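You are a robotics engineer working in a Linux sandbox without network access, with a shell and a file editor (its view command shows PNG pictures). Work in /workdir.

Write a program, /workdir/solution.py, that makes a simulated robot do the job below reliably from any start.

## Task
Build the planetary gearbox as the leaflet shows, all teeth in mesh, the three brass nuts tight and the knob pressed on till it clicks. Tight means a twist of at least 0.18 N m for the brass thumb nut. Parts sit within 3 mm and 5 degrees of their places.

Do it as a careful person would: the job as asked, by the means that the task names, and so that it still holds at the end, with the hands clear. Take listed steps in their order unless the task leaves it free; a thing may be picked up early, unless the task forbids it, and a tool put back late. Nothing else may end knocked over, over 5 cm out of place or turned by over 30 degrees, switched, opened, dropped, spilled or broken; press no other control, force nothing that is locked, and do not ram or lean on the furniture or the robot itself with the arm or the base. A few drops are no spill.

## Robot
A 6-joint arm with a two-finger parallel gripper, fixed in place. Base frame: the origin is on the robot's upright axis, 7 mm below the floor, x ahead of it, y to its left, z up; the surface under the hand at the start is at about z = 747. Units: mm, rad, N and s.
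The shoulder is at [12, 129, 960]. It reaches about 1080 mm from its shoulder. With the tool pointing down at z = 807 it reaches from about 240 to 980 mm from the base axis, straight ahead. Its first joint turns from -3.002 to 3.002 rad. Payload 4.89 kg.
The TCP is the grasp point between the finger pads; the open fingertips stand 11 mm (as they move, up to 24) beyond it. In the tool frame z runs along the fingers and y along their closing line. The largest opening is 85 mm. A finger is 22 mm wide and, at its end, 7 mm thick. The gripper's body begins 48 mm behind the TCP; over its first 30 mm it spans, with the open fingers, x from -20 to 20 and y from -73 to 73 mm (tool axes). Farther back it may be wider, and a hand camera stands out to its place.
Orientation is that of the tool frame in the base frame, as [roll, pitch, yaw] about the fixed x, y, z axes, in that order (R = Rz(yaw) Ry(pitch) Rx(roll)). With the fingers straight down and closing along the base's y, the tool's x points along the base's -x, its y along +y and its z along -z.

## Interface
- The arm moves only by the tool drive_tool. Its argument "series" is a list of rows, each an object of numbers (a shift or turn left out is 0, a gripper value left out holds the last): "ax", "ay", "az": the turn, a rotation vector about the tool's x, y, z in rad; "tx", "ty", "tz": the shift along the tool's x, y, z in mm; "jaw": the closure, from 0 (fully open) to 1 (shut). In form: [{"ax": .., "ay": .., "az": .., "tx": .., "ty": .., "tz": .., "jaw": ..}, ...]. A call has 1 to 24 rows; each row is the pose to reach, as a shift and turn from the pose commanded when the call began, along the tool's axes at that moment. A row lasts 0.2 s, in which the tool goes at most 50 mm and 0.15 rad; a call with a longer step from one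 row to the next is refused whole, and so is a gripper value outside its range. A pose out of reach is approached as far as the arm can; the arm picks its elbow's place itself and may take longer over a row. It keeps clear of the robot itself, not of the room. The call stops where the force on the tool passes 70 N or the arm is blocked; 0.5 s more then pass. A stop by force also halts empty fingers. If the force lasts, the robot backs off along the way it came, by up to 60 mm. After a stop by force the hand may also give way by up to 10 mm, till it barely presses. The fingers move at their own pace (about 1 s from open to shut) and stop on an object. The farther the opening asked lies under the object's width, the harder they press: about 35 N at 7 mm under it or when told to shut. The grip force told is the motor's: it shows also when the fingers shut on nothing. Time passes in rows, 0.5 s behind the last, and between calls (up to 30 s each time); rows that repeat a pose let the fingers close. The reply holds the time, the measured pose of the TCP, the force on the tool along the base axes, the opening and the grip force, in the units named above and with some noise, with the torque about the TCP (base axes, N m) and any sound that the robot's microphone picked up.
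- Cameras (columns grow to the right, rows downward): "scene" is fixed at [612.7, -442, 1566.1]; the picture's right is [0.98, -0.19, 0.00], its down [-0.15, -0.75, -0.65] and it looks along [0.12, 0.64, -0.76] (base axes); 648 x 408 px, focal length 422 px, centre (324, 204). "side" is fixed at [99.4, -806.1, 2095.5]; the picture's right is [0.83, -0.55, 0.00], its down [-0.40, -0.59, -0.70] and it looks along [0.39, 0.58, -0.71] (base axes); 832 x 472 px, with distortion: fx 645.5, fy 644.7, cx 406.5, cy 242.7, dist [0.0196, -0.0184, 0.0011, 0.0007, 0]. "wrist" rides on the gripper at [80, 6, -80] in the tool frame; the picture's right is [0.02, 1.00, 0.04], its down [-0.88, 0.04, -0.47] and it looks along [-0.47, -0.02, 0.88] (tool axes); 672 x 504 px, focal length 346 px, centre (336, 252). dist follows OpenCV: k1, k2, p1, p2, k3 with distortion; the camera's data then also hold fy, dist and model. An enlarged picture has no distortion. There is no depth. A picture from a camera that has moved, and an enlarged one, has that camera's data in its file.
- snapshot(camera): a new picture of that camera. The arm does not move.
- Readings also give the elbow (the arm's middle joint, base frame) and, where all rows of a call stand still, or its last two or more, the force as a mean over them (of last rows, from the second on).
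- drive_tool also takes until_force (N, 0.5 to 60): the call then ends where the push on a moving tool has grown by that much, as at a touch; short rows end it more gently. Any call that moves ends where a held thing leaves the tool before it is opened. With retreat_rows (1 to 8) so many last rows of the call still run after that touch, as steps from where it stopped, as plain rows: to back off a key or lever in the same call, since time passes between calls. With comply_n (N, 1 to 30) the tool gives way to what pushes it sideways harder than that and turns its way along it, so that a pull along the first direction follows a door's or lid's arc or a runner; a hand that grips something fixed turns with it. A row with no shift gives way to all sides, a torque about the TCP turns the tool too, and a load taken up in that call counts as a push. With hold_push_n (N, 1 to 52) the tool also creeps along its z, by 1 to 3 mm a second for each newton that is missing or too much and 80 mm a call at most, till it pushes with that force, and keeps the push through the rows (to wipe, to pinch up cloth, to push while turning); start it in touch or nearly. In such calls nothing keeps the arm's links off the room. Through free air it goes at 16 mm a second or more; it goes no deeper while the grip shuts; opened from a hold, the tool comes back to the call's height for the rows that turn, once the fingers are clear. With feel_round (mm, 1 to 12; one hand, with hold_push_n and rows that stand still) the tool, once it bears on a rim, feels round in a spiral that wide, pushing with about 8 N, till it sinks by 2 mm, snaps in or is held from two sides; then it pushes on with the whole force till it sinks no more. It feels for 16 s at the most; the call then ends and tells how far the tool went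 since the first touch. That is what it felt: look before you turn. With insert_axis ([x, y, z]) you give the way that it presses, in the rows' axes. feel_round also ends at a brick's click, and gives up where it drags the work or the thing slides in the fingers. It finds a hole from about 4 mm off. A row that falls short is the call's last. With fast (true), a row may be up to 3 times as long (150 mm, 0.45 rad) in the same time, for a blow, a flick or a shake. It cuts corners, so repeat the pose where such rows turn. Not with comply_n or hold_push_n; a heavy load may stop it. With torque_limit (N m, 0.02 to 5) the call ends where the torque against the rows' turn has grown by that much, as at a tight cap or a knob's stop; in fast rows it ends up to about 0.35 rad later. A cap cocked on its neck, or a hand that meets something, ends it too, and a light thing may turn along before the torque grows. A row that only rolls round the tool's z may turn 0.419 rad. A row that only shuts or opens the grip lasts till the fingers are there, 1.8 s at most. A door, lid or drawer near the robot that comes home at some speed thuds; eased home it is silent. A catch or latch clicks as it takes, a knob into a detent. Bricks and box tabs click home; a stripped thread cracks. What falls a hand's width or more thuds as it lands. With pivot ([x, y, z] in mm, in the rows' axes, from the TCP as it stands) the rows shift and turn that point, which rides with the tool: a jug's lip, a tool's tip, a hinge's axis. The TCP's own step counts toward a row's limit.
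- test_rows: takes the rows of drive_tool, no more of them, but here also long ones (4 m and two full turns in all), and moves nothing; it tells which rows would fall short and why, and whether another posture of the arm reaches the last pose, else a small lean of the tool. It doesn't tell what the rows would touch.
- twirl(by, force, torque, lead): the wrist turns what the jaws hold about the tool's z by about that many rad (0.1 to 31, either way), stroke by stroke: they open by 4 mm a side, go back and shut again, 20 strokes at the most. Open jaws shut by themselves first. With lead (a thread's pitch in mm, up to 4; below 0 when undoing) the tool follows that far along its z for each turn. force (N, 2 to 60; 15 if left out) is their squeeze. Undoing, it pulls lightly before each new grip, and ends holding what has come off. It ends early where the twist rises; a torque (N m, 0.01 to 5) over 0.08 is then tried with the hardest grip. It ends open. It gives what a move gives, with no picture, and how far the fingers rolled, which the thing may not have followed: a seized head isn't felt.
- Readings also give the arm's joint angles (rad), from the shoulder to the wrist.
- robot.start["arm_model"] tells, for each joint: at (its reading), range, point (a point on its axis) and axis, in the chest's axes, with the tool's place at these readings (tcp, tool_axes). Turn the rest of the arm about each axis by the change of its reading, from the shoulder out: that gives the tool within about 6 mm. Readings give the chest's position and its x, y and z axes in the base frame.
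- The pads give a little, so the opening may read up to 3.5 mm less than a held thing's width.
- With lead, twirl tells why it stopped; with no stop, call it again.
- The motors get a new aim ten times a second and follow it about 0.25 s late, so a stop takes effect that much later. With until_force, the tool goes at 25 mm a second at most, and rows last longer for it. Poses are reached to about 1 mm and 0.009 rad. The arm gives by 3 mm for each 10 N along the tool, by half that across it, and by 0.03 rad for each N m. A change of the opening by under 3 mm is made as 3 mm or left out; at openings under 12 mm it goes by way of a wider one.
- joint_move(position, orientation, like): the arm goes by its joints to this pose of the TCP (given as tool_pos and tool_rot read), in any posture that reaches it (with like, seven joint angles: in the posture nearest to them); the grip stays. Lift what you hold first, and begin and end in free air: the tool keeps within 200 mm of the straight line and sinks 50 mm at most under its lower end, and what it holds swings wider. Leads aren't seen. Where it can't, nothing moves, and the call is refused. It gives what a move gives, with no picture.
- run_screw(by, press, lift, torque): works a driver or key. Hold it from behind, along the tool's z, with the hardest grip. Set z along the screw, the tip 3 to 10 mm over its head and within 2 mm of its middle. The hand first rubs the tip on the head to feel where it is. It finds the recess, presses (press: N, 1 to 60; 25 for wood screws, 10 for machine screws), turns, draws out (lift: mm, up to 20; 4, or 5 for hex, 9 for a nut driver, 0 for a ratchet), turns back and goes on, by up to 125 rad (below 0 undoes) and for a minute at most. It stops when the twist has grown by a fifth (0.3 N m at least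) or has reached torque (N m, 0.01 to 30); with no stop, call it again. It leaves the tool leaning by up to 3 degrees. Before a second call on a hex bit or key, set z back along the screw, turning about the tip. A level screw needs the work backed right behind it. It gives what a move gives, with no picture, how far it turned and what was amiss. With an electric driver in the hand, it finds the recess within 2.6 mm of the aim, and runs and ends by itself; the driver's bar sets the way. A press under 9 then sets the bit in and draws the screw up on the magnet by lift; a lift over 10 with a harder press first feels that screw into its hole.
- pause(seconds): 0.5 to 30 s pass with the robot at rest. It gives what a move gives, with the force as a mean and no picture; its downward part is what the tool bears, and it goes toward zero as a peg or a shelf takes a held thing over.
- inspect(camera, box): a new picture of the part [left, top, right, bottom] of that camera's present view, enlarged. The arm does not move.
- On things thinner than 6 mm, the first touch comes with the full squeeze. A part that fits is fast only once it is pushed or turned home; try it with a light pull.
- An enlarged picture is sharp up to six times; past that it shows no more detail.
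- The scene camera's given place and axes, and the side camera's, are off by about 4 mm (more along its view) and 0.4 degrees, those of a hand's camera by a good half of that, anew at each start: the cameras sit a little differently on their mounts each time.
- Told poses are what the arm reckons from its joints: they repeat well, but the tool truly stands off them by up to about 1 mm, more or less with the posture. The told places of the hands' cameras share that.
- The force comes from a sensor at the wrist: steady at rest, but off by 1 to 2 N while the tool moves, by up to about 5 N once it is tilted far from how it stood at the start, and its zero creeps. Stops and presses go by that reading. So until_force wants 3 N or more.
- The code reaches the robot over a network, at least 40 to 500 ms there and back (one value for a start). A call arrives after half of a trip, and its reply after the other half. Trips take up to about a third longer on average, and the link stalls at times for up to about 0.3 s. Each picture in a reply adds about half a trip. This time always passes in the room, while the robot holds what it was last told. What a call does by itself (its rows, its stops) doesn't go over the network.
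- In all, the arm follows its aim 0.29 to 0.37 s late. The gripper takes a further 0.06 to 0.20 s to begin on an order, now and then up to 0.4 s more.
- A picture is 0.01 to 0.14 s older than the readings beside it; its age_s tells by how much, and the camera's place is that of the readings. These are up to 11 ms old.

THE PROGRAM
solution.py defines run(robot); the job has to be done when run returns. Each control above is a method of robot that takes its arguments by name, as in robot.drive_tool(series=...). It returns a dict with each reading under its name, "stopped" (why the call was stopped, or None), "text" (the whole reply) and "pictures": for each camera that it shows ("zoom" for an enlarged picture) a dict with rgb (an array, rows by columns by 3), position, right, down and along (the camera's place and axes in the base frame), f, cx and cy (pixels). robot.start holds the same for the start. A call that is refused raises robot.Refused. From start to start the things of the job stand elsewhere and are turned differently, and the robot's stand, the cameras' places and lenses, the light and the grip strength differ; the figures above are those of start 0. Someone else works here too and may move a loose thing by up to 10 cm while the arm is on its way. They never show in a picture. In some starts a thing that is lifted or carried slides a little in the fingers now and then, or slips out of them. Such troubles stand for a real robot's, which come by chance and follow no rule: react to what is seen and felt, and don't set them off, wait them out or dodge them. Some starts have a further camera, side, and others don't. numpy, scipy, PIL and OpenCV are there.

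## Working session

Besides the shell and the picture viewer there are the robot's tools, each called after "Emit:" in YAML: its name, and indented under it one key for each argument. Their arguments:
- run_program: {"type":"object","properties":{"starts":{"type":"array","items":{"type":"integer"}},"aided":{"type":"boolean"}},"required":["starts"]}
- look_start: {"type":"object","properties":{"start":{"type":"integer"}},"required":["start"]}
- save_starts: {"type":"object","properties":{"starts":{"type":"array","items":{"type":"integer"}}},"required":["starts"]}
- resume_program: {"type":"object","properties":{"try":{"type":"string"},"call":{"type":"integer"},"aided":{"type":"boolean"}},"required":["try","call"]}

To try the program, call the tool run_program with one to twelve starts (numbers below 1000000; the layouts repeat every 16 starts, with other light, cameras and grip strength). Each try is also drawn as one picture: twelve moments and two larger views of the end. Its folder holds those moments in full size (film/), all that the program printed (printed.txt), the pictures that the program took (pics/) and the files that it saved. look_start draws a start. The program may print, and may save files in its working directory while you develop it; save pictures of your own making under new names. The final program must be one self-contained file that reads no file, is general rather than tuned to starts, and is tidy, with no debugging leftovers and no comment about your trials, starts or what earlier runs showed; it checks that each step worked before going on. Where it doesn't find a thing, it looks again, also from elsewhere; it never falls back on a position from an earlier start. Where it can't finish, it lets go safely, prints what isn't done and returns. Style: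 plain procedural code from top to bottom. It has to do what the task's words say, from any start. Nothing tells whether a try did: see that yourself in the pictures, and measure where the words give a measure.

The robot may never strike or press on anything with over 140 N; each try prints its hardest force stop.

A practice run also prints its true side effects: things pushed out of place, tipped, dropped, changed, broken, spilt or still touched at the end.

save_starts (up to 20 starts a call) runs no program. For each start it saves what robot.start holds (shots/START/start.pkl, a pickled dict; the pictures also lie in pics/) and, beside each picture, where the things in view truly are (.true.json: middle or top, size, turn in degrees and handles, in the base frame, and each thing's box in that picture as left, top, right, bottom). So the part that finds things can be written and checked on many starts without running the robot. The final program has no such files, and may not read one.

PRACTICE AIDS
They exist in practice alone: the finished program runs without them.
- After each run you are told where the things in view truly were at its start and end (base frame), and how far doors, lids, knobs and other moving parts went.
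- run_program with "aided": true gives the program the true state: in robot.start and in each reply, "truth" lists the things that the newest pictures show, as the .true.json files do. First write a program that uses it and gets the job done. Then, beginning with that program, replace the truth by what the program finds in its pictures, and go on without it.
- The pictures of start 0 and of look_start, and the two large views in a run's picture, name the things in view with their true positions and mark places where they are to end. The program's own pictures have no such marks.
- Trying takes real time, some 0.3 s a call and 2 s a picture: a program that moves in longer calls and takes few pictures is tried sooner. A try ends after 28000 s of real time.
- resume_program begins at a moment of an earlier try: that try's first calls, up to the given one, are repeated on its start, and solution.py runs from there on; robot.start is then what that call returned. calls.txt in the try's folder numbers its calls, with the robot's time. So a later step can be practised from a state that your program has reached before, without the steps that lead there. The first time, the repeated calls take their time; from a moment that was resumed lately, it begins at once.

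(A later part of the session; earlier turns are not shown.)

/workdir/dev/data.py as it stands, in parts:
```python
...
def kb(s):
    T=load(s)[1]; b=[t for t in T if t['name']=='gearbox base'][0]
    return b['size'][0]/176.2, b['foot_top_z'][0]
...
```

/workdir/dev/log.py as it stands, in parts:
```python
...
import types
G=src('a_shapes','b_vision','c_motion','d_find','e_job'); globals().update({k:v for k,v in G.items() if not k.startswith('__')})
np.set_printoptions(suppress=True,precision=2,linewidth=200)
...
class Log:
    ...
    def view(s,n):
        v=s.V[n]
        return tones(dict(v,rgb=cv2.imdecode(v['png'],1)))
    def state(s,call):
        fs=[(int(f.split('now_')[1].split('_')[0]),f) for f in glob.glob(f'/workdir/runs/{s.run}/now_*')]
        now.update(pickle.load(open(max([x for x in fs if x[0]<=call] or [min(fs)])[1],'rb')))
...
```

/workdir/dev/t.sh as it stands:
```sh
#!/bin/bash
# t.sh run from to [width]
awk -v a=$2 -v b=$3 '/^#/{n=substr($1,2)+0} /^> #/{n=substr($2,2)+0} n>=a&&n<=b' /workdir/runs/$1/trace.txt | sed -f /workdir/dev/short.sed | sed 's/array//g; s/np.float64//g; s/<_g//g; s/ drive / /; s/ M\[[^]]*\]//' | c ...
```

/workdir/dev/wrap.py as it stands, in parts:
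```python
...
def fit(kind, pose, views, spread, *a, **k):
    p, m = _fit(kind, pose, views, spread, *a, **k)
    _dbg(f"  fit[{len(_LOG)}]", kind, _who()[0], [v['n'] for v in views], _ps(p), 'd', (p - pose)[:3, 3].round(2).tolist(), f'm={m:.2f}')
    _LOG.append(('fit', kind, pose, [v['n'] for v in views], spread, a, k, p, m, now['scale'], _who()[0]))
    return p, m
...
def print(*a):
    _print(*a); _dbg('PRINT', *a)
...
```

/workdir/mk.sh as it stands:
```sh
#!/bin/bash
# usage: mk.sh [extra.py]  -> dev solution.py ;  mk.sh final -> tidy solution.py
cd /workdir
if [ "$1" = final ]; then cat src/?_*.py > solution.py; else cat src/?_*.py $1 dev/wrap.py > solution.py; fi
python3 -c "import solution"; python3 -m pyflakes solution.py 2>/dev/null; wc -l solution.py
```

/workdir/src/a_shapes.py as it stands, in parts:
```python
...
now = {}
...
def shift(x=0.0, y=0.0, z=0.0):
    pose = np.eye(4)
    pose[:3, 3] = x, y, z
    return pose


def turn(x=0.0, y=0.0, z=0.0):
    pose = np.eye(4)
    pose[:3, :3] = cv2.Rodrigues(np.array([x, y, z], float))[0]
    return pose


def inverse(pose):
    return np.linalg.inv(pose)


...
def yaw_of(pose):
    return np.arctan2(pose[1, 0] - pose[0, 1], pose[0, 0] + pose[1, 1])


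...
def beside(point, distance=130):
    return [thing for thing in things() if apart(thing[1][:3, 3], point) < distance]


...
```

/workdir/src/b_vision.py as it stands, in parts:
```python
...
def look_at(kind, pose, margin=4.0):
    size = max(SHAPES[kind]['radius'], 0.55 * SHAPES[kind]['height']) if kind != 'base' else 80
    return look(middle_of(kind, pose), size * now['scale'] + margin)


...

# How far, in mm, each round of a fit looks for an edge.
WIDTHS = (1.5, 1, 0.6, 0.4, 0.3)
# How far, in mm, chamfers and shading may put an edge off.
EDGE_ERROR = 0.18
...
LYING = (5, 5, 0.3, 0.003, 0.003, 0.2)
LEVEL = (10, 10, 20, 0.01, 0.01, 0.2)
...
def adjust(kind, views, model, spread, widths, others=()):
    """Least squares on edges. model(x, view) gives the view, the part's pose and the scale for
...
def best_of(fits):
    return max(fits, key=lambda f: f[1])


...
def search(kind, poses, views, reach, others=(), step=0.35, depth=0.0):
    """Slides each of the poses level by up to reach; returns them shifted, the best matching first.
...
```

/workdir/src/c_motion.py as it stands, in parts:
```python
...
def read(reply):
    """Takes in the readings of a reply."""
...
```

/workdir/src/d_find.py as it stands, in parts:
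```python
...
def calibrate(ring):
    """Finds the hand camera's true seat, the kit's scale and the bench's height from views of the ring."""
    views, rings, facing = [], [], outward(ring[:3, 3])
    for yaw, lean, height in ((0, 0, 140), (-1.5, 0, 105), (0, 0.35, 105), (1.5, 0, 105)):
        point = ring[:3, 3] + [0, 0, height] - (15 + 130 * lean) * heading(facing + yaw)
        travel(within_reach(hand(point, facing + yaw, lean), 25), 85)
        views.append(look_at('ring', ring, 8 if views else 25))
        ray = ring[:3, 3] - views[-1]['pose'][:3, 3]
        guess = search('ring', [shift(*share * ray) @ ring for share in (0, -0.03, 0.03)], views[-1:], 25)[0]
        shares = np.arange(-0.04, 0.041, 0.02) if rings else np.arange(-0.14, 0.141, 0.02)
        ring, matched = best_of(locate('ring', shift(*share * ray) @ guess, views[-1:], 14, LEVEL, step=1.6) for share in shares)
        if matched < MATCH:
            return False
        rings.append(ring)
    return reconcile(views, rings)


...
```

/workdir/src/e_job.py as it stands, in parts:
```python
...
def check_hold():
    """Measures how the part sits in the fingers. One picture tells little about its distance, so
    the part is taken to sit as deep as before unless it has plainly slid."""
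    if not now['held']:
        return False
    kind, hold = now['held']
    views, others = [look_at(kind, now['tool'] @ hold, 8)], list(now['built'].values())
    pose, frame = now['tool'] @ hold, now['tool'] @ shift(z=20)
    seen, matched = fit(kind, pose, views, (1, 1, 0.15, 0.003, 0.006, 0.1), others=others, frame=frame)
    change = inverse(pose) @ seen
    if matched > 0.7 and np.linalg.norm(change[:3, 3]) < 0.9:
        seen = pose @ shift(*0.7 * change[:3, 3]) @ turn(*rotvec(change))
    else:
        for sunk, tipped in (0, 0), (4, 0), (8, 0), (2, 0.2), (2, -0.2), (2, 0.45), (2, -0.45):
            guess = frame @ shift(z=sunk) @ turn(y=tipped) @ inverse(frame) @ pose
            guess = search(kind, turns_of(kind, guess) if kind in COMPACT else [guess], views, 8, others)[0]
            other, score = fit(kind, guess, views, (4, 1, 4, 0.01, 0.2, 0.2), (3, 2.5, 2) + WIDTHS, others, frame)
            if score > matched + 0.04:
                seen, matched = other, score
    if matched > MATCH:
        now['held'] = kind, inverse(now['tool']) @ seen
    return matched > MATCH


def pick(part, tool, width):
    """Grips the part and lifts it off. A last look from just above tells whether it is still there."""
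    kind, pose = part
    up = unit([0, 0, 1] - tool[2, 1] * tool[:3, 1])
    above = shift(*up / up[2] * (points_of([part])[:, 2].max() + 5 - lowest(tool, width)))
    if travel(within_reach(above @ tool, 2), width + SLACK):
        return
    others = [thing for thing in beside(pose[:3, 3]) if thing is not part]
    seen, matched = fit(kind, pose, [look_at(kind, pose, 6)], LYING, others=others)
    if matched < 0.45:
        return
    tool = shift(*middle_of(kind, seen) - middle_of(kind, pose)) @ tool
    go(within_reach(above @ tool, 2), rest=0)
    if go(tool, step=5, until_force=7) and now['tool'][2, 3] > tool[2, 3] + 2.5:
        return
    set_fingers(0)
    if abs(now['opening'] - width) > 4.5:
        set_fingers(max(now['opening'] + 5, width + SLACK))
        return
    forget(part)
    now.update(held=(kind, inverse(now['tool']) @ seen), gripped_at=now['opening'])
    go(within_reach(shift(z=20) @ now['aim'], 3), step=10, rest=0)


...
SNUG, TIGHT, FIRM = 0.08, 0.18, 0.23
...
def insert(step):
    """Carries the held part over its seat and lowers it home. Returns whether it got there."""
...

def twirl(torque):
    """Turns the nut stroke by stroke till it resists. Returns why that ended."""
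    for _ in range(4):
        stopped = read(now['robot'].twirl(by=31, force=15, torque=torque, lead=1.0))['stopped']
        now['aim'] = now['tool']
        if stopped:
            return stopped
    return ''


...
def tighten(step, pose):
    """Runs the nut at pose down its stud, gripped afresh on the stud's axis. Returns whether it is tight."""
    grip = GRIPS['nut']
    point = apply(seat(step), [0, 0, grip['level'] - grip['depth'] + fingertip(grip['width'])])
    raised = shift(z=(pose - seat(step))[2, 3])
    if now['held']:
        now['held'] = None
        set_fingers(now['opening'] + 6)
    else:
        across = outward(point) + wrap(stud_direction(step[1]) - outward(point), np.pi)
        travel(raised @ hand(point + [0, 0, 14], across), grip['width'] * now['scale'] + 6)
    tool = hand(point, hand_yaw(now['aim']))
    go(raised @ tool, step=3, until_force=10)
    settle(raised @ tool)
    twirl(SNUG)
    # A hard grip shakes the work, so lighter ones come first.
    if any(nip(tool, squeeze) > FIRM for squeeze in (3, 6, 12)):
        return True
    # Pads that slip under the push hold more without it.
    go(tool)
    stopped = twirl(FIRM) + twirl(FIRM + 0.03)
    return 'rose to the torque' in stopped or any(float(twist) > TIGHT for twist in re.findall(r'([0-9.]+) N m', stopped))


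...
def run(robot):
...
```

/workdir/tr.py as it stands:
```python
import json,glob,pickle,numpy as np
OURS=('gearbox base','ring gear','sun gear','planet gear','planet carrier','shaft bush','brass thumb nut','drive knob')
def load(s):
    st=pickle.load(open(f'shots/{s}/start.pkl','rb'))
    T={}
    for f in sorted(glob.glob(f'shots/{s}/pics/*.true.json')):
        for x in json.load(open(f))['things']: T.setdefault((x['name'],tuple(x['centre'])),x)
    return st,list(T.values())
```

```bash
cd /workdir && dev/t.sh 025_start101 0 10 170 | grep -v "m=0.[0-4]"; ls dev shots | head -80; cat dev/data.py
```

```text
#1 t2.8 travel<viewpoints<get_bearings [619.7,27.7,1092.1] y-3.091 F[1.4,0.6,-0.1] op0.0 g24.4  
#3 t8.3 travel<calibrate [632.9,335.3,882.5] y-2.613 F[0.7,0.9,1.5] op85.3 g0.0  
  fit[7] ring best_of [4] [643.19,345.08,754.14] yaw 0.49 tilt [0.07,-0.07] d [1.34,0.99,-3.47] m=0.93
  fit[8] ring best_of [4] [643.19,345.07,754.14] yaw 0.50 tilt [0.08,-0.07] d [-0.3,0.13,0.99] m=0.93
  fit[9] ring best_of [4] [643.19,345.08,754.14] yaw 0.49 tilt [0.08,-0.07] d [-2.79,-0.73,5.45] m=0.93
#5 t17.6 travel<calibrate [635.1,357.7,858.9] y2.17 F[1.6,0.5,0.8] op85.3 g0.1  
  fit[19] ring best_of [6] [643.96,351.4,753.4] yaw 0.44 tilt [-0.24,0.08] d [0.89,-2.03,-4.49] m=0.96
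  fit[20] ring best_of [6] [643.97,351.4,753.39] yaw 0.44 tilt [-0.25,0.08] d [-0.07,-0.44,-0.75] m=0.95
  fit[21] ring best_of [6] [643.96,351.4,753.4] yaw 0.44 tilt [-0.24,0.09] d [-1.04,1.16,3.0] m=0.96
#7 t23.6 travel<calibrate [591.5,320.9,858.8] y-2.609 F[1.0,1.1,0.0] op85.3 g0.0  
  fit[26] ring best_of [8] [640.78,344.22,751.96] yaw 0.51 tilt [-0.01,-0.02] d [1.04,1.27,-1.44] m=0.98
  fit[27] ring best_of [8] [640.77,344.21,751.97] yaw 0.51 tilt [-0.01,-0.02] d [-1.81,-1.14,1.69] m=0.98
  fit[28] ring best_of [8] [641.85,344.51,751.24] yaw 0.65 tilt [0.07,-0.17] d [-3.59,-0.72,4.09] m=0.65
#9 t29.6 travel<calibrate [647.7,330.6,857.1] y-1.112 F[1.2,0.3,0.4] op85.3 g0.2  
  fit[31] ring best_of [10] [648.81,343.66,752.9] yaw 0.48 tilt [0.19,0.21] d [-0.31,1.16,-2.81] m=0.95
  fit[32] ring best_of [10] [648.81,343.66,752.9] yaw 0.48 tilt [0.19,0.21] d [0.43,-0.56,0.94] m=0.95
  fit[33] ring best_of [10] [648.81,343.66,752.9] yaw 0.48 tilt [0.19,0.21] d [1.17,-2.27,4.69] m=0.95
> #10 t29.6 calibrate (True,(1.0515),(746.59),([ 0.868, 1.795,-2.727]),([ 0.001,-0.003,-0.002]))
dev:
collect.py
data.py
draw.py
ed.py
inject.py
log.py
nuts.py
rect.py
samples.py
sf2.py
shapefit.py
short.sed
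summ.py
t.sh
wrap.py

shots:
0
1
10
1005
11
12
13
14
15
16
17
18
19
2
20
21
22
23
24
25
26
27
28
29
3
30
31
4
45
5
500012
6
7
77773
8
9
import sys; sys.path.insert(0,'/workdir')
import pickle, numpy as np, json, glob
from tr import load
NAMES = {'gearbox base': 'base', 'ring gear': 'ring', 'sun gear': 'sun', 'planet gear': 'planet', 'planet carrier': 'carrier', 'shaft bush': 'bush', 'brass thumb nut': 'nut', 'drive knob': 'knob'}
def src(*names):
    G={}
    exec(compile(''.join(open(f'/workdir/src/{n}.py').read() for n in names),'src','exec'),G); return G
def kb(s):
    T=load(s)[1]; b=[t for t in T if t['name']=='gearbox base'][0]
    return b['size'][0]/176.2, b['foot_top_z'][0]
def sweeps():
    for s in (3,9,10,13,12,1):
        k,b=kb(s)
        for i,(v,T,zs) in enumerate(pickle.load(open(f'/workdir/runs/008_start{s}/sweep.pkl','rb'))):
            yield s,i,k,b,v,T,zs
```

```bash
cd /workdir && cat > /tmp/b.py <<'E'
import sys; sys.path.insert(0,'/workdir/dev')
from data import *
import re
rows=[]
for d in sorted(glob.glob('/workdir/runs/0*')):
    try: t=open(d+'/trace.txt').read()
    except: continue
    m=re.search(r'calibrate \(True.*',t)
    if not m: continue
    v=[float(x) for x in re.findall(r'-?\d+\.\d*',m.group(0))]
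    s=int(d.split('start')[1]); k,b=kb(s%16)
    rows.append((d.split('/')[-1],round(k,4),round(100*(v[0]-k),2),round(v[1]-b,2),v[4]))
for r in sorted(rows,key=lambda r:r[2])[:6]+sorted(rows,key=lambda r:r[2])[-8:]: print(r)
a=np.array([r[2:] for r in rows]); print(a.mean(0),a.std(0),np.corrcoef(a.T))
print(np.polyfit(a[:,2],a[:,0],1))
print([round(kb(s)[0],3) for s in range(16)])
E
python3 /tmp/b.py
```

```text
('012_start15', 0.9308, -1.26, 0.1, 8.183)
('011_start51', 0.9308, -1.14, -0.58, -0.631)
('012_start3', 0.9308, -1.03, -0.73, 1.976)
('025_start53', 1.0272, -0.99, 1.43, 4.824)
('012_start13', 0.9705, -0.87, -0.2, 6.179)
('025_start103', 0.9705, -0.85, 0.81, 2.937)
('018_start44', 1.0272, 0.72, 1.27, -2.785)
('013_start6', 1.0499, 0.78, 1.54, -1.642)
('018_start4', 0.9535, 0.78, -0.1, 1.875)
('010_start34', 0.9478, 0.82, 0.23, 0.669)
('012_start10', 1.0386, 0.86, 0.5, -3.563)
('025_start104', 0.9648, 0.96, 1.29, -0.173)
('012_start4', 0.9535, 0.98, -0.06, 1.323)
('025_start101', 1.0272, 2.43, 0.59, -2.727)
[-0.0496875   0.36140625  0.47398437] [0.67348434 0.79261211 2.92290216] [[ 1.          0.28762978 -0.44603709]
 [ 0.28762978  1.          0.0338917 ]
 [-0.44603709  0.0338917   1.        ]]
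[-0.10277422 -0.00097412]
[0.942, 1.067, 0.948, 0.931, 0.953, 1.027, 1.05, 0.97, 0.965, 0.959, 1.039, 1.039, 1.027, 0.97, 1.005, 0.931]
```

```bash
cd /workdir && nproc && cat > /tmp/c.py <<'E'
exec(open('/workdir/dev/log.py').read())
from multiprocessing import Pool
def rec(views, rings, pin=None):
    cameras = [view['told'] for view in views]
    slopes = [np.c_[-camera[:3, :3], np.eye(3), (camera - ring)[:3, 3]] for camera, ring in zip(cameras, rings)]
    rough = np.linalg.lstsq(np.concatenate(slopes + [0.1 * np.eye(3, 7)]),
                            np.concatenate([camera[:3, 3] for camera in cameras] + [np.zeros(3)]), rcond=None)[0]
    if pin:
        rough = np.linalg.lstsq(np.concatenate(slopes + [0.1 * np.eye(3, 7), 1e4*np.eye(7)[6:]]),
                            np.concatenate([camera[:3, 3] for camera in cameras] + [np.zeros(3),[1e4*pin]]), rcond=None)[0]
    def model(x, view):
        seen = dict(view, pose=view['told'] @ shift(*x[:3] + rough[:3] * [1, 1, 0]) @ turn(*x[3:6]))
        return seen, shift(*x[6:9] + rough[3:6]) @ turn(z=yaw_of(rings[0])) @ turn(*x[9:12]), x[12] + rough[6]
    now['scale'] = float(np.clip(rough[6], 0.8, 1.2))
    x, matched = adjust('ring', views, model, [2.5, 2.5, 3.5] + [0.005] * 3 + [5, 5, 5, 0.002, 0.002, 0.05, 1e-5 if pin else 0.03],
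                        (3, 2.5, 2, 1.5, 1, 0.6, 0.5))
    seen, ring, scale = model(x, views[0])
    return inverse(seen['told']) @ seen['pose'], ring, scale, matched
def one(run):
    L=Log(run); L.state(0); s=int(run.split('start')[1]); k,b=kb(s%16)
    best={}
    for e in L.L[:45]:
        if e[0]=='fit' and e[1]=='ring' and e[9]==1.0 and e[8]>best.get(e[3][0],(0,0))[1]: best[e[3][0]]=(e[7],e[8])
    ns=sorted(best)[-4:]
    views=[L.view(n) for n in ns]; rings=[best[n][0] for n in ns]
    pk=[e for e in L.L if e[0]=='fit' and e[1]=='ring' and e[10]=='pick'][0]
    out=[]
    for pin in (None,k):
        ce,ring,sc,m=rec(views,rings,pin); now['scale']=sc
        v=L.view(pk[3][0]); v['pose']=v['told']@ce
        p,mm=fit('ring',pk[2],[v],LEVEL,(3,2.5,2)+WIDTHS)
        out+=[100*(sc-k),ring[2,3]-b,m,*ce[:3,3],p[2,3]-ring[2,3]]
    return run,out
if __name__=='__main__':
    runs=[d.split('/')[-1] for a in('013','018','025') for d in sorted(glob.glob(f'/workdir/runs/{a}*'))]
    R=Pool(4).map(one,runs)
    for r,o in R: print(r.ljust(13),np.array(o[:7]),np.array(o[8:]))
    A=np.array([o for r,o in R]); print(A.mean(0)); print(A.std(0))
E
time python3 /tmp/c.py
```

```text
2
013_start0    [ 0.43  0.46  0.94  0.37  0.49 -3.54  0.45] [ 0.26  0.94  0.34  0.43 -2.43  0.21]
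013_start1    [-0.52  0.19  0.93 -0.41 -0.52  0.47 -0.13] [-0.01  0.93 -0.3  -0.49 -0.45  0.28]
013_start10   [ 0.65  0.32  0.95  0.69 -1.38 -2.97  0.47] [ 0.36  0.95  0.54 -1.29 -1.65  0.03]
013_start12   [ 0.2   0.98  0.94 -0.89  0.86 -3.64 -0.02] [ 0.99  0.94 -0.92  0.92 -3.23 -0.14]
013_start2    [-0.3   0.38  0.92  0.76  0.55 -2.62  0.35] [ 0.52  0.92  0.75  0.59 -3.43  0.53]
013_start3    [-0.51 -0.57  0.93 -0.61 -3.64  0.66 -0.03] [-0.35  0.93 -0.46 -3.68 -0.64  0.27]
013_start52   [-0.31 -1.18  0.95 -0.16 -1.57 -4.43 -0.08] [-1.05  0.95 -0.14 -1.64 -5.21  0.09]
013_start53   [-0.6   1.37  0.93  0.42 -3.49  4.07 -0.32] [ 1.37  0.93  0.41 -3.45  2.8   0.11]
013_start6    [ 0.77  1.54  0.94 -1.25 -1.19 -1.64  0.75] [ 1.59  0.94 -1.4  -0.99 -0.06  0.21]
013_start62   [ 0.72  1.3   0.95 -3.4  -0.54 -0.24  0.55] [ 1.3   0.95 -3.59 -0.37  1.31  0.07]
013_start7    [ 0.52  0.59  0.93  0.52 -1.85  0.69  0.62] [ 0.42  0.93  0.41 -1.68  1.95  0.3 ]
013_start9    [ 0.06 -1.59  0.95 -0.66 -3.14 -4.55  0.04] [-1.62  0.94 -0.66 -3.12 -4.39  0.01]
018_start11   [ 0.34  0.99  0.95  0.36  1.07 -0.12  0.46] [0.99 0.95 0.27 1.14 0.59 0.22]
018_start13   [-0.03 -0.14  0.92 -0.37 -0.74  4.21 -0.1 ] [-0.13  0.92 -0.37 -0.74  4.12 -0.08]
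018_start14   [ 0.43  1.43  0.95 -0.83 -3.66 -0.18  0.61] [ 1.36  0.95 -0.95 -3.55  0.82  0.3 ]
018_start34   [ 0.49  0.1   0.94 -1.52 -0.73  1.47  0.07] [-0.06  0.94 -1.48 -0.69  2.7  -0.23]
018_start4    [ 0.78 -0.1   0.93 -2.96 -2.41  1.87  0.43] [-0.26  0.93 -3.04 -2.17  3.72 -0.04]
018_start40   [ 0.08 -0.04  0.96  0.31 -2.08  1.76 -0.02] [-0.06  0.96  0.31 -2.08  1.94 -0.07]
018_start44   [ 0.71  1.27  0.96 -1.58 -0.39 -2.78  0.63] [ 1.31  0.95 -1.7  -0.25 -1.27  0.16]
018_start49   [ 0.67  1.8   0.95 -0.16 -0.25 -1.56  0.71] [ 1.91  0.95 -0.29 -0.27 -0.28  0.24]
018_start5    [-0.74  0.87  0.94  2.54 -1.99 -0.05 -0.48] [ 0.97  0.94  2.44 -1.97 -1.7   0.02]
018_start58   [-0.76  0.13  0.92 -1.   -2.34 -0.44 -0.75] [ 0.08  0.92 -0.9  -2.48 -2.05 -0.2 ]
018_start63   [-0.13 -0.72  0.94  0.74 -2.6   2.    0.23] [-0.67  0.94  0.77 -2.62  1.66  0.7 ]
018_start7    [-0.07  0.3   0.94  1.16 -1.97  2.3   0.02] [ 0.31  0.94  1.16 -1.99  2.12  0.06]
025_start100  [ 0.12 -0.02  0.9   0.44 -2.33 -2.73  0.03] [-0.07  0.9   0.42 -2.31 -2.43 -0.03]
025_start101  [ 2.43  0.59  0.95  0.87  1.79 -2.73  2.03] [0.77 0.94 0.49 1.76 2.23 0.32]
025_start102  [-0.38  0.86  0.92 -0.8  -3.5   7.05 -0.39] [ 0.71  0.92 -0.68 -3.54  6.38 -0.11]
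025_start103  [-0.85  0.81  0.95 -1.4   0.36  2.94 -0.63] [ 0.92  0.95 -1.63  0.28  0.96 -0.1 ]
025_start104  [ 0.96  1.29  0.95 -0.32  1.66 -0.17  0.47] [ 1.11  0.96 -0.07  1.67  2.07 -0.11]
025_start105  [ 0.    0.97  0.93 -1.89 -2.84  1.08 -0.04] [ 0.97  0.93 -1.89 -2.84  1.08 -0.04]
025_start106  [-0.33  0.07  0.91  1.13 -2.12 -0.1  -0.3 ] [ 0.05  0.91  1.16 -2.11 -0.8  -0.07]
025_start44   [ 0.62  1.36  0.95 -1.44 -0.23 -2.68  0.53] [ 1.39  0.94 -1.53 -0.1  -1.36  0.11]
025_start53   [-0.99  1.43  0.93  0.46 -3.61  4.82 -0.96] [ 1.42  0.93  0.49 -3.58  2.73 -0.23]
025_start58   [-0.66  0.15  0.92 -1.05 -2.3  -0.73 -0.66] [ 0.12  0.92 -0.97 -2.43 -2.12 -0.2 ]
025_start63   [-0.79 -0.64  0.93  0.76 -2.44  3.38 -0.42] [-0.29  0.93  0.83 -2.56  1.33  0.09]
025_start7    [ 0.17  0.63  0.93  1.34 -1.8   1.44  0.43] [ 0.59  0.94  1.3  -1.76  1.83  0.32]
[ 0.09  0.48  0.94 -0.27 -1.41  0.06  0.13  0.    0.48  0.94 -0.3  -1.39  0.25  0.08]
[0.67 0.78 0.01 1.2  1.53 2.72 0.55 0.   0.78 0.01 1.22 1.54 2.5  0.21]
real	0m25.671s
user	0m41.614s
sys	0m2.421s
```

```bash
cd /workdir && cat dev/ed.py && cat > /tmp/e.py <<'E'
def sub(f,a,b):
    p='/workdir/src/'+f+'.py'; s=open(p).read(); assert s.count(a)==1,(a,s.count(a)); open(p,'w').write(s.replace(a,b))
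sub('b_vision',"""# How far, in mm, each round of a fit looks for an edge.
WIDTHS = (1.5, 1, 0.6, 0.4, 0.3)
""","""# How far, in mm, each round of a fit looks for an edge, from a good guess and from a rough one.
WIDTHS = (1.5, 1, 0.6, 0.4, 0.3)
WIDER = (3, 2.5, 2) + WIDTHS
""")
sub('e_job',"(3, 2.5, 2) + WIDTHS, others, frame)","WIDER, others, frame)")
sub('e_job',"""    others = [thing for thing in beside(pose[:3, 3]) if thing is not part]
    seen, matched = fit(kind, pose, [look_at(kind, pose, 6)], LYING, others=others)
""","""    views, others = [look_at(kind, pose, 6)], [thing for thing in beside(pose[:3, 3]) if thing is not part]
    seen, matched = best_of(fit(kind, pose, views, LYING, widths, others) for widths in (WIDTHS, WIDER))
""")
sub('d_find',"(1.5, 0, 105)):","(1.5, 0, 105), (0, 0, 240)):")
sub('e_job','''def twirl(torque):
    """Turns the nut stroke by stroke till it resists. Returns why that ended."""
    for _ in range(4):''','''def twirl(torque, rounds):
    """Turns the nut stroke by stroke till it resists. Returns why that ended."""
    for _ in range(rounds):''')
sub('e_job',"    twirl(SNUG)\n","    twirl(SNUG, 4)\n")
sub('e_job',"twirl(FIRM) + twirl(FIRM + 0.03)","twirl(FIRM - 0.02, 3) + twirl(FIRM + 0.03, 1)")
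E
python3 /tmp/e.py && ./mk.sh final
sed -n 1,210p src/a_shapes.py
```

```text
def sub(p,*pairs):
    p='/workdir/src/'+p; s=open(p).read()
    for a,b in zip(pairs[::2],pairs[1::2]):
        assert s.count(a)==1,(s.count(a),a); s=s.replace(a,b)
    open(p,'w').write(s)
def func(p,name,text):
    import re
    p='/workdir/src/'+p; s=open(p).read(); a=s.index('\ndef '+name+'(')+1
    m=re.search(r'\n\n\n',s[a:]); b=a+m.start()+1 if m else len(s)
    open(p,'w').write(s[:a]+text.lstrip('\n')+s[b:] if text else s[:a]+s[b+2:])
1447 solution.py
"""Builds the planetary gearbox: ring, sun, three planets, carrier, three nuts, bush, knob.

Parts are spotted by colour and measured by fitting their outlines to enlarged pictures of the
hand camera: on the bench, again in the fingers, and once more in their place.
Poses are 4x4 matrices in the base frame, in mm. A part's origin is the middle of its foot.
"""
import re

import cv2
import numpy as np
from scipy.spatial.transform import Rotation

# Kit measures at unit scale; the scale of the kit at hand is measured.
STUD_CIRCLE = 40.5
FLOOR, RIM, SHOULDER, STUD_TOP = 17.8, 21.8, 40.8, 59.5
TEETH = {'ring': 42, 'sun': 12, 'planet': 15}
COMPACT = ('sun', 'planet', 'nut', 'bush', 'knob')
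MAP_STEP = 0.2
# A first guess for the height of the bench, used only till it is measured.
NOMINAL_BENCH = 742.0

# What is known at the moment: the robot, its readings, the calibration and the parts' poses.
now = {}


# ---------------------------------------------------------------- poses

def shift(x=0.0, y=0.0, z=0.0):
    pose = np.eye(4)
    pose[:3, 3] = x, y, z
    return pose


def turn(x=0.0, y=0.0, z=0.0):
    pose = np.eye(4)
    pose[:3, :3] = cv2.Rodrigues(np.array([x, y, z], float))[0]
    return pose


def inverse(pose):
    return np.linalg.inv(pose)


def apply(pose, points):
    return np.asarray(points, float) @ pose[:3, :3].T + pose[:3, 3]


def rotvec(pose):
    return Rotation.from_matrix(pose[:3, :3]).as_rotvec()


def yaw_of(pose):
    return np.arctan2(pose[1, 0] - pose[0, 1], pose[0, 0] + pose[1, 1])


def tilt_of(pose):
    return np.arccos(np.clip(pose[2, 2], -1, 1))


def wrap(angle, period=2 * np.pi):
    return (angle + period / 2) % period - period / 2


def heading(angle):
    return np.array([np.cos(angle), np.sin(angle), 0.0])


def apart(a, b):
    return np.hypot(a[0] - b[0], a[1] - b[1])


def unit(vectors):
    return vectors / np.maximum(np.linalg.norm(vectors, axis=-1, keepdims=True), 1e-9)


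# ---------------------------------------------------------------- shapes of the parts

def circle(radius, count=72, lobes=0, depth=0.0, at=(0, 0)):
    a = np.arange(count) * 2 * np.pi / count
    return (radius + depth * np.cos(lobes * a))[:, None] * np.c_[np.cos(a), np.sin(a)] + at


def star(half, count, pieces=1):
    """Outline of count equal arms, from the points (along, across) of one flank."""
    half = np.array(half, float)
    arm = np.r_[half * [1, -1], half[::-1]]
    corners = np.concatenate([arm @ turn(z=2 * np.pi * k / count)[:2, :2].T for k in range(count)])
    steps = (np.roll(corners, -1, 0) - corners)[:, None] * (np.arange(pieces) / pieces)[:, None]
    return (corners[:, None] + steps).reshape(-1, 2)


def prism(outline, low, high, top, foot, hole=False, sides=False):
    """An upright solid or hole, with chamfers at its top and foot."""
    return dict(outline=outline, low=low, high=high, top=top, foot=foot, hole=hole, sides=sides)


def inside(form, points):
    """Which points, given in a shape's own frame, lie inside it."""
    cell = np.clip(np.round((points[..., :2] + form['radius'] + 1) / MAP_STEP).astype(int), 0, len(form['roof']) - 1)
    column, row, z = cell[..., 0], cell[..., 1], points[..., 2]
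    return (z < form['roof'][row, column]) & (z > form['floor'][row, column])


def shape(period, *prisms):
    """Edge points, inner points and height maps of a part that looks the same after a turn by period."""
    radius = max(np.linalg.norm(p['outline'], axis=1).max() for p in prisms)
    size = int(2 * (radius + 1) / MAP_STEP) + 1
    roof, floor = np.full((size, size), -1e3, np.float32), np.full((size, size), 1e3, np.float32)
    edges = []
    for p in prisms:
        outline = p['outline']
        along = np.roll(outline, -1, 0) - outline
        middle, along, ones = outline + along / 2, unit(along), np.ones(len(outline))
        out = np.c_[along[:, 1], -along[:, 0]] * (-1 if p['hole'] else 1)
        levels = (p['top'], p['high']), (0, p['high'] - p['top']), (0, p['low'] + p['foot']), (p['foot'], p['low'])
        for level, (inset, z) in enumerate(levels):
            edges.append(np.c_[middle - inset * out, z * ones, along, 0 * ones, out, out, level * ones])
        for z in np.arange(p['low'] + 1, p['high'] - 1.5, 1.0) if p['sides'] else ():
            edges.append(np.c_[outline, z * ones, 0 * along, ones, out, np.roll(out, 1, 0), 4 * ones])
        mask = np.zeros((size, size), np.uint8)
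        cv2.fillPoly(mask, [np.round((outline + radius + 1) / MAP_STEP).astype(np.int32)], 1)
        disc = cv2.getStructuringElement(cv2.MORPH_ELLIPSE, (int((p['top'] + 0.3) / MAP_STEP) * 2 + 1,) * 2)
        if p['hole']:
            roof[cv2.dilate(mask, disc) > 0] = p['low'] - 0.3
        else:
            mask = cv2.erode(mask, disc) > 0
            roof[mask], floor[mask] = p['high'], np.minimum(floor[mask], p['low'])
    height = max(p['high'] for p in prisms)
    form = dict(edges=np.concatenate(edges), roof=roof, floor=floor, radius=radius, period=period, height=height)
    cloud = np.random.default_rng(0).uniform([-radius, -radius, 0], [radius, radius, height], (20000, 3))
    return dict(form, bulk=cloud[inside(form, cloud)][:1500])


def make_shapes():
    studs = [STUD_CIRCLE * heading(2 * np.pi * k / 3)[:2] for k in range(3)]
    plate = [77.5 + 10.6 * heading(a)[:2] for a in np.radians([44, 30, 15, 0])]
    plate += [(88.1, y) for y in np.arange(75, 0, -3.0)]
    arm = list(np.linspace((8.58, 14.62), (18.06, 9.95), 4, endpoint=False))
    arm += list(np.linspace((18.06, 9.95), (STUD_CIRCLE, 9.95), 8, endpoint=False))
    arm += [studs[0] + 9.95 * heading(a)[:2] for a in np.radians(np.arange(90, 0, -12))]
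    hexagon = star([(4.74, 2.73)], 6, 5) @ turn(z=np.pi / 6)[:2, :2].T
    hexagon = hexagon[np.linalg.norm(np.roll(hexagon, -1, 0) - hexagon, axis=1) > 0.1]
    return {
        'base': shape(
            2 * np.pi,
            prism(star(plate, 4), 4, 11.7, 0.9, 0.9),
            prism(circle(83.35, 200), 12, RIM, 0.4, 0.4),
            prism(circle(76.8, 200), FLOOR, RIM, 1.3, 0, hole=True),
            prism(circle(4, 30), FLOOR, 28.4, 1.25, 0, sides=True),
            *[prism(circle(6, 36, at=s), FLOOR, SHOULDER, 1.25, 0, sides=True) for s in studs],
            *[prism(circle(2.97, 24, at=s), SHOULDER, STUD_TOP, 1.25, 0, sides=True) for s in studs]),
        'ring': shape(
            2 * np.pi / TEETH['ring'],
            prism(circle(76.05, 300), 0, 14.5, 0.7, 0.7),
            prism(star([(60.6, 3.18), (66.64, 1.04)], TEETH['ring'], 3), 0, 14.5, 0.5, 0.5, hole=True)),
        'sun': shape(
            np.pi / 3,
            prism(star([(14.2, 2.0), (16.56, 2.32), (17.83, 2.24), (19.2, 1.77), (20.7, 0.95)], TEETH['sun'], 2),
                  0, 12.1, 0.7, 0.7),
            prism(circle(11), 12.1, 21, 0.55, 0, sides=True),
            prism(circle(5.96, 48), 21, 40.55, 0.55, 0, sides=True),
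            prism(hexagon, 40.55, 50.9, 1.3, 0, sides=True)),
        'planet': shape(
            2 * np.pi / TEETH['planet'],
            prism(star([(18.7, 2.12), (20.8, 2.38), (22.2, 2.25), (23.67, 1.77), (25.18, 0.98)], TEETH['planet'], 2),
                  0, 12.15, 0.8, 0.7),
            prism(circle(11), 12.15, 22.05, 0.6, 0, sides=True),
            prism(circle(6.2), 0, 22.05, 0.36, 0.36, hole=True)),
        'carrier': shape(
            2 * np.pi / 3,
            prism(star(arm, 3, 2), 0, 8, 0.55, 0.55),
            prism(circle(9.23), 0, 8, 0.85, 0.85, hole=True),
            *[prism(circle(3.24, 36, at=s), 0, 8, 0.8, 0.8, hole=True) for s in studs]),
        'nut': shape(
            np.pi / 9,
            prism(circle(7.2, 48), 0, 5.75, 0, 0.35, sides=True),
            prism(circle(12.37, 144, 18, 0.41), 5.75, 16, 0.35, 0.35, sides=True),
            prism(circle(3.36), 0, 16, 0.37, 0.37, hole=True)),
        'bush': shape(
            0.01,
            prism(circle(9.05), 0, 5.05, 0, 0.6, sides=True),
            prism(circle(13, 120), 5.05, 14.5, 0.62, 0.62, sides=True),
            prism(circle(6.24), 0, 14.5, 0.4, 0.4, hole=True)),
        'knob': shape(
            np.pi / 3,
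            prism(circle(11.05), 0, 14, 0, 0.55, sides=True),
            prism(circle(18.5, 144, 6, 1.47), 14, 27.1, 1.55, 0.1, sides=True)),
    }


SHAPES = make_shapes()


def things():
    """All parts whose poses are known, each as (kind, pose)."""
    return list(now['built'].values()) + now['loose']


def beside(point, distance=130):
    return [thing for thing in things() if apart(thing[1][:3, 3], point) < distance]


def middle_of(kind, pose):
    return apply(pose, [0, 0, SHAPES[kind]['height'] * now['scale'] / 2])


def points_of(parts):
    """Points all over the edges of these parts."""
    clouds = [apply(pose, SHAPES[kind]['edges'][::2, :3] * now['scale']) for kind, pose in parts]
    return np.concatenate(clouds + [np.empty((0, 3))])
```

```bash
cd /workdir && cat > /tmp/d.py <<'E'
exec(open('/workdir/dev/log.py').read())
from multiprocessing import Pool
def one(run):
    L=Log(run); L.state(0); out=[]
    for i,e in enumerate(L.L):
        if e[0]=='fit' and e[10]=='pick':
            now['scale']=e[9]
            p,m=fit(e[1],e[2],[L.view(e[3][0])],LYING,WIDER,e[6]['others'])
            out.append((run,i,e[1],round(e[8],2),round(m,2),round(float(np.linalg.norm((p-e[7])[:3,3])),2)))
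    return out
if __name__=='__main__':
    runs=[d.split('/')[-1] for a in('018','025') for d in sorted(glob.glob(f'/workdir/runs/{a}*'))]
    R=sum(Pool(2).map(one,runs),[]); print(len(R))
    for r in R:
        if r[4]>r[3] and r[5]>0.3: print(r)
E
python3 /tmp/d.py
```

```text
346
('018_start14', 276, 'carrier', 0.08, 0.1, 1.44)
('025_start101', 134, 'ring', 0.29, 0.94, 1.62)
('025_start101', 140, 'ring', 0.28, 0.95, 1.56)
('025_start101', 146, 'ring', 0.27, 0.94, 1.61)
('025_start101', 152, 'ring', 0.27, 0.96, 1.82)
('025_start101', 158, 'ring', 0.57, 0.94, 1.47)
```

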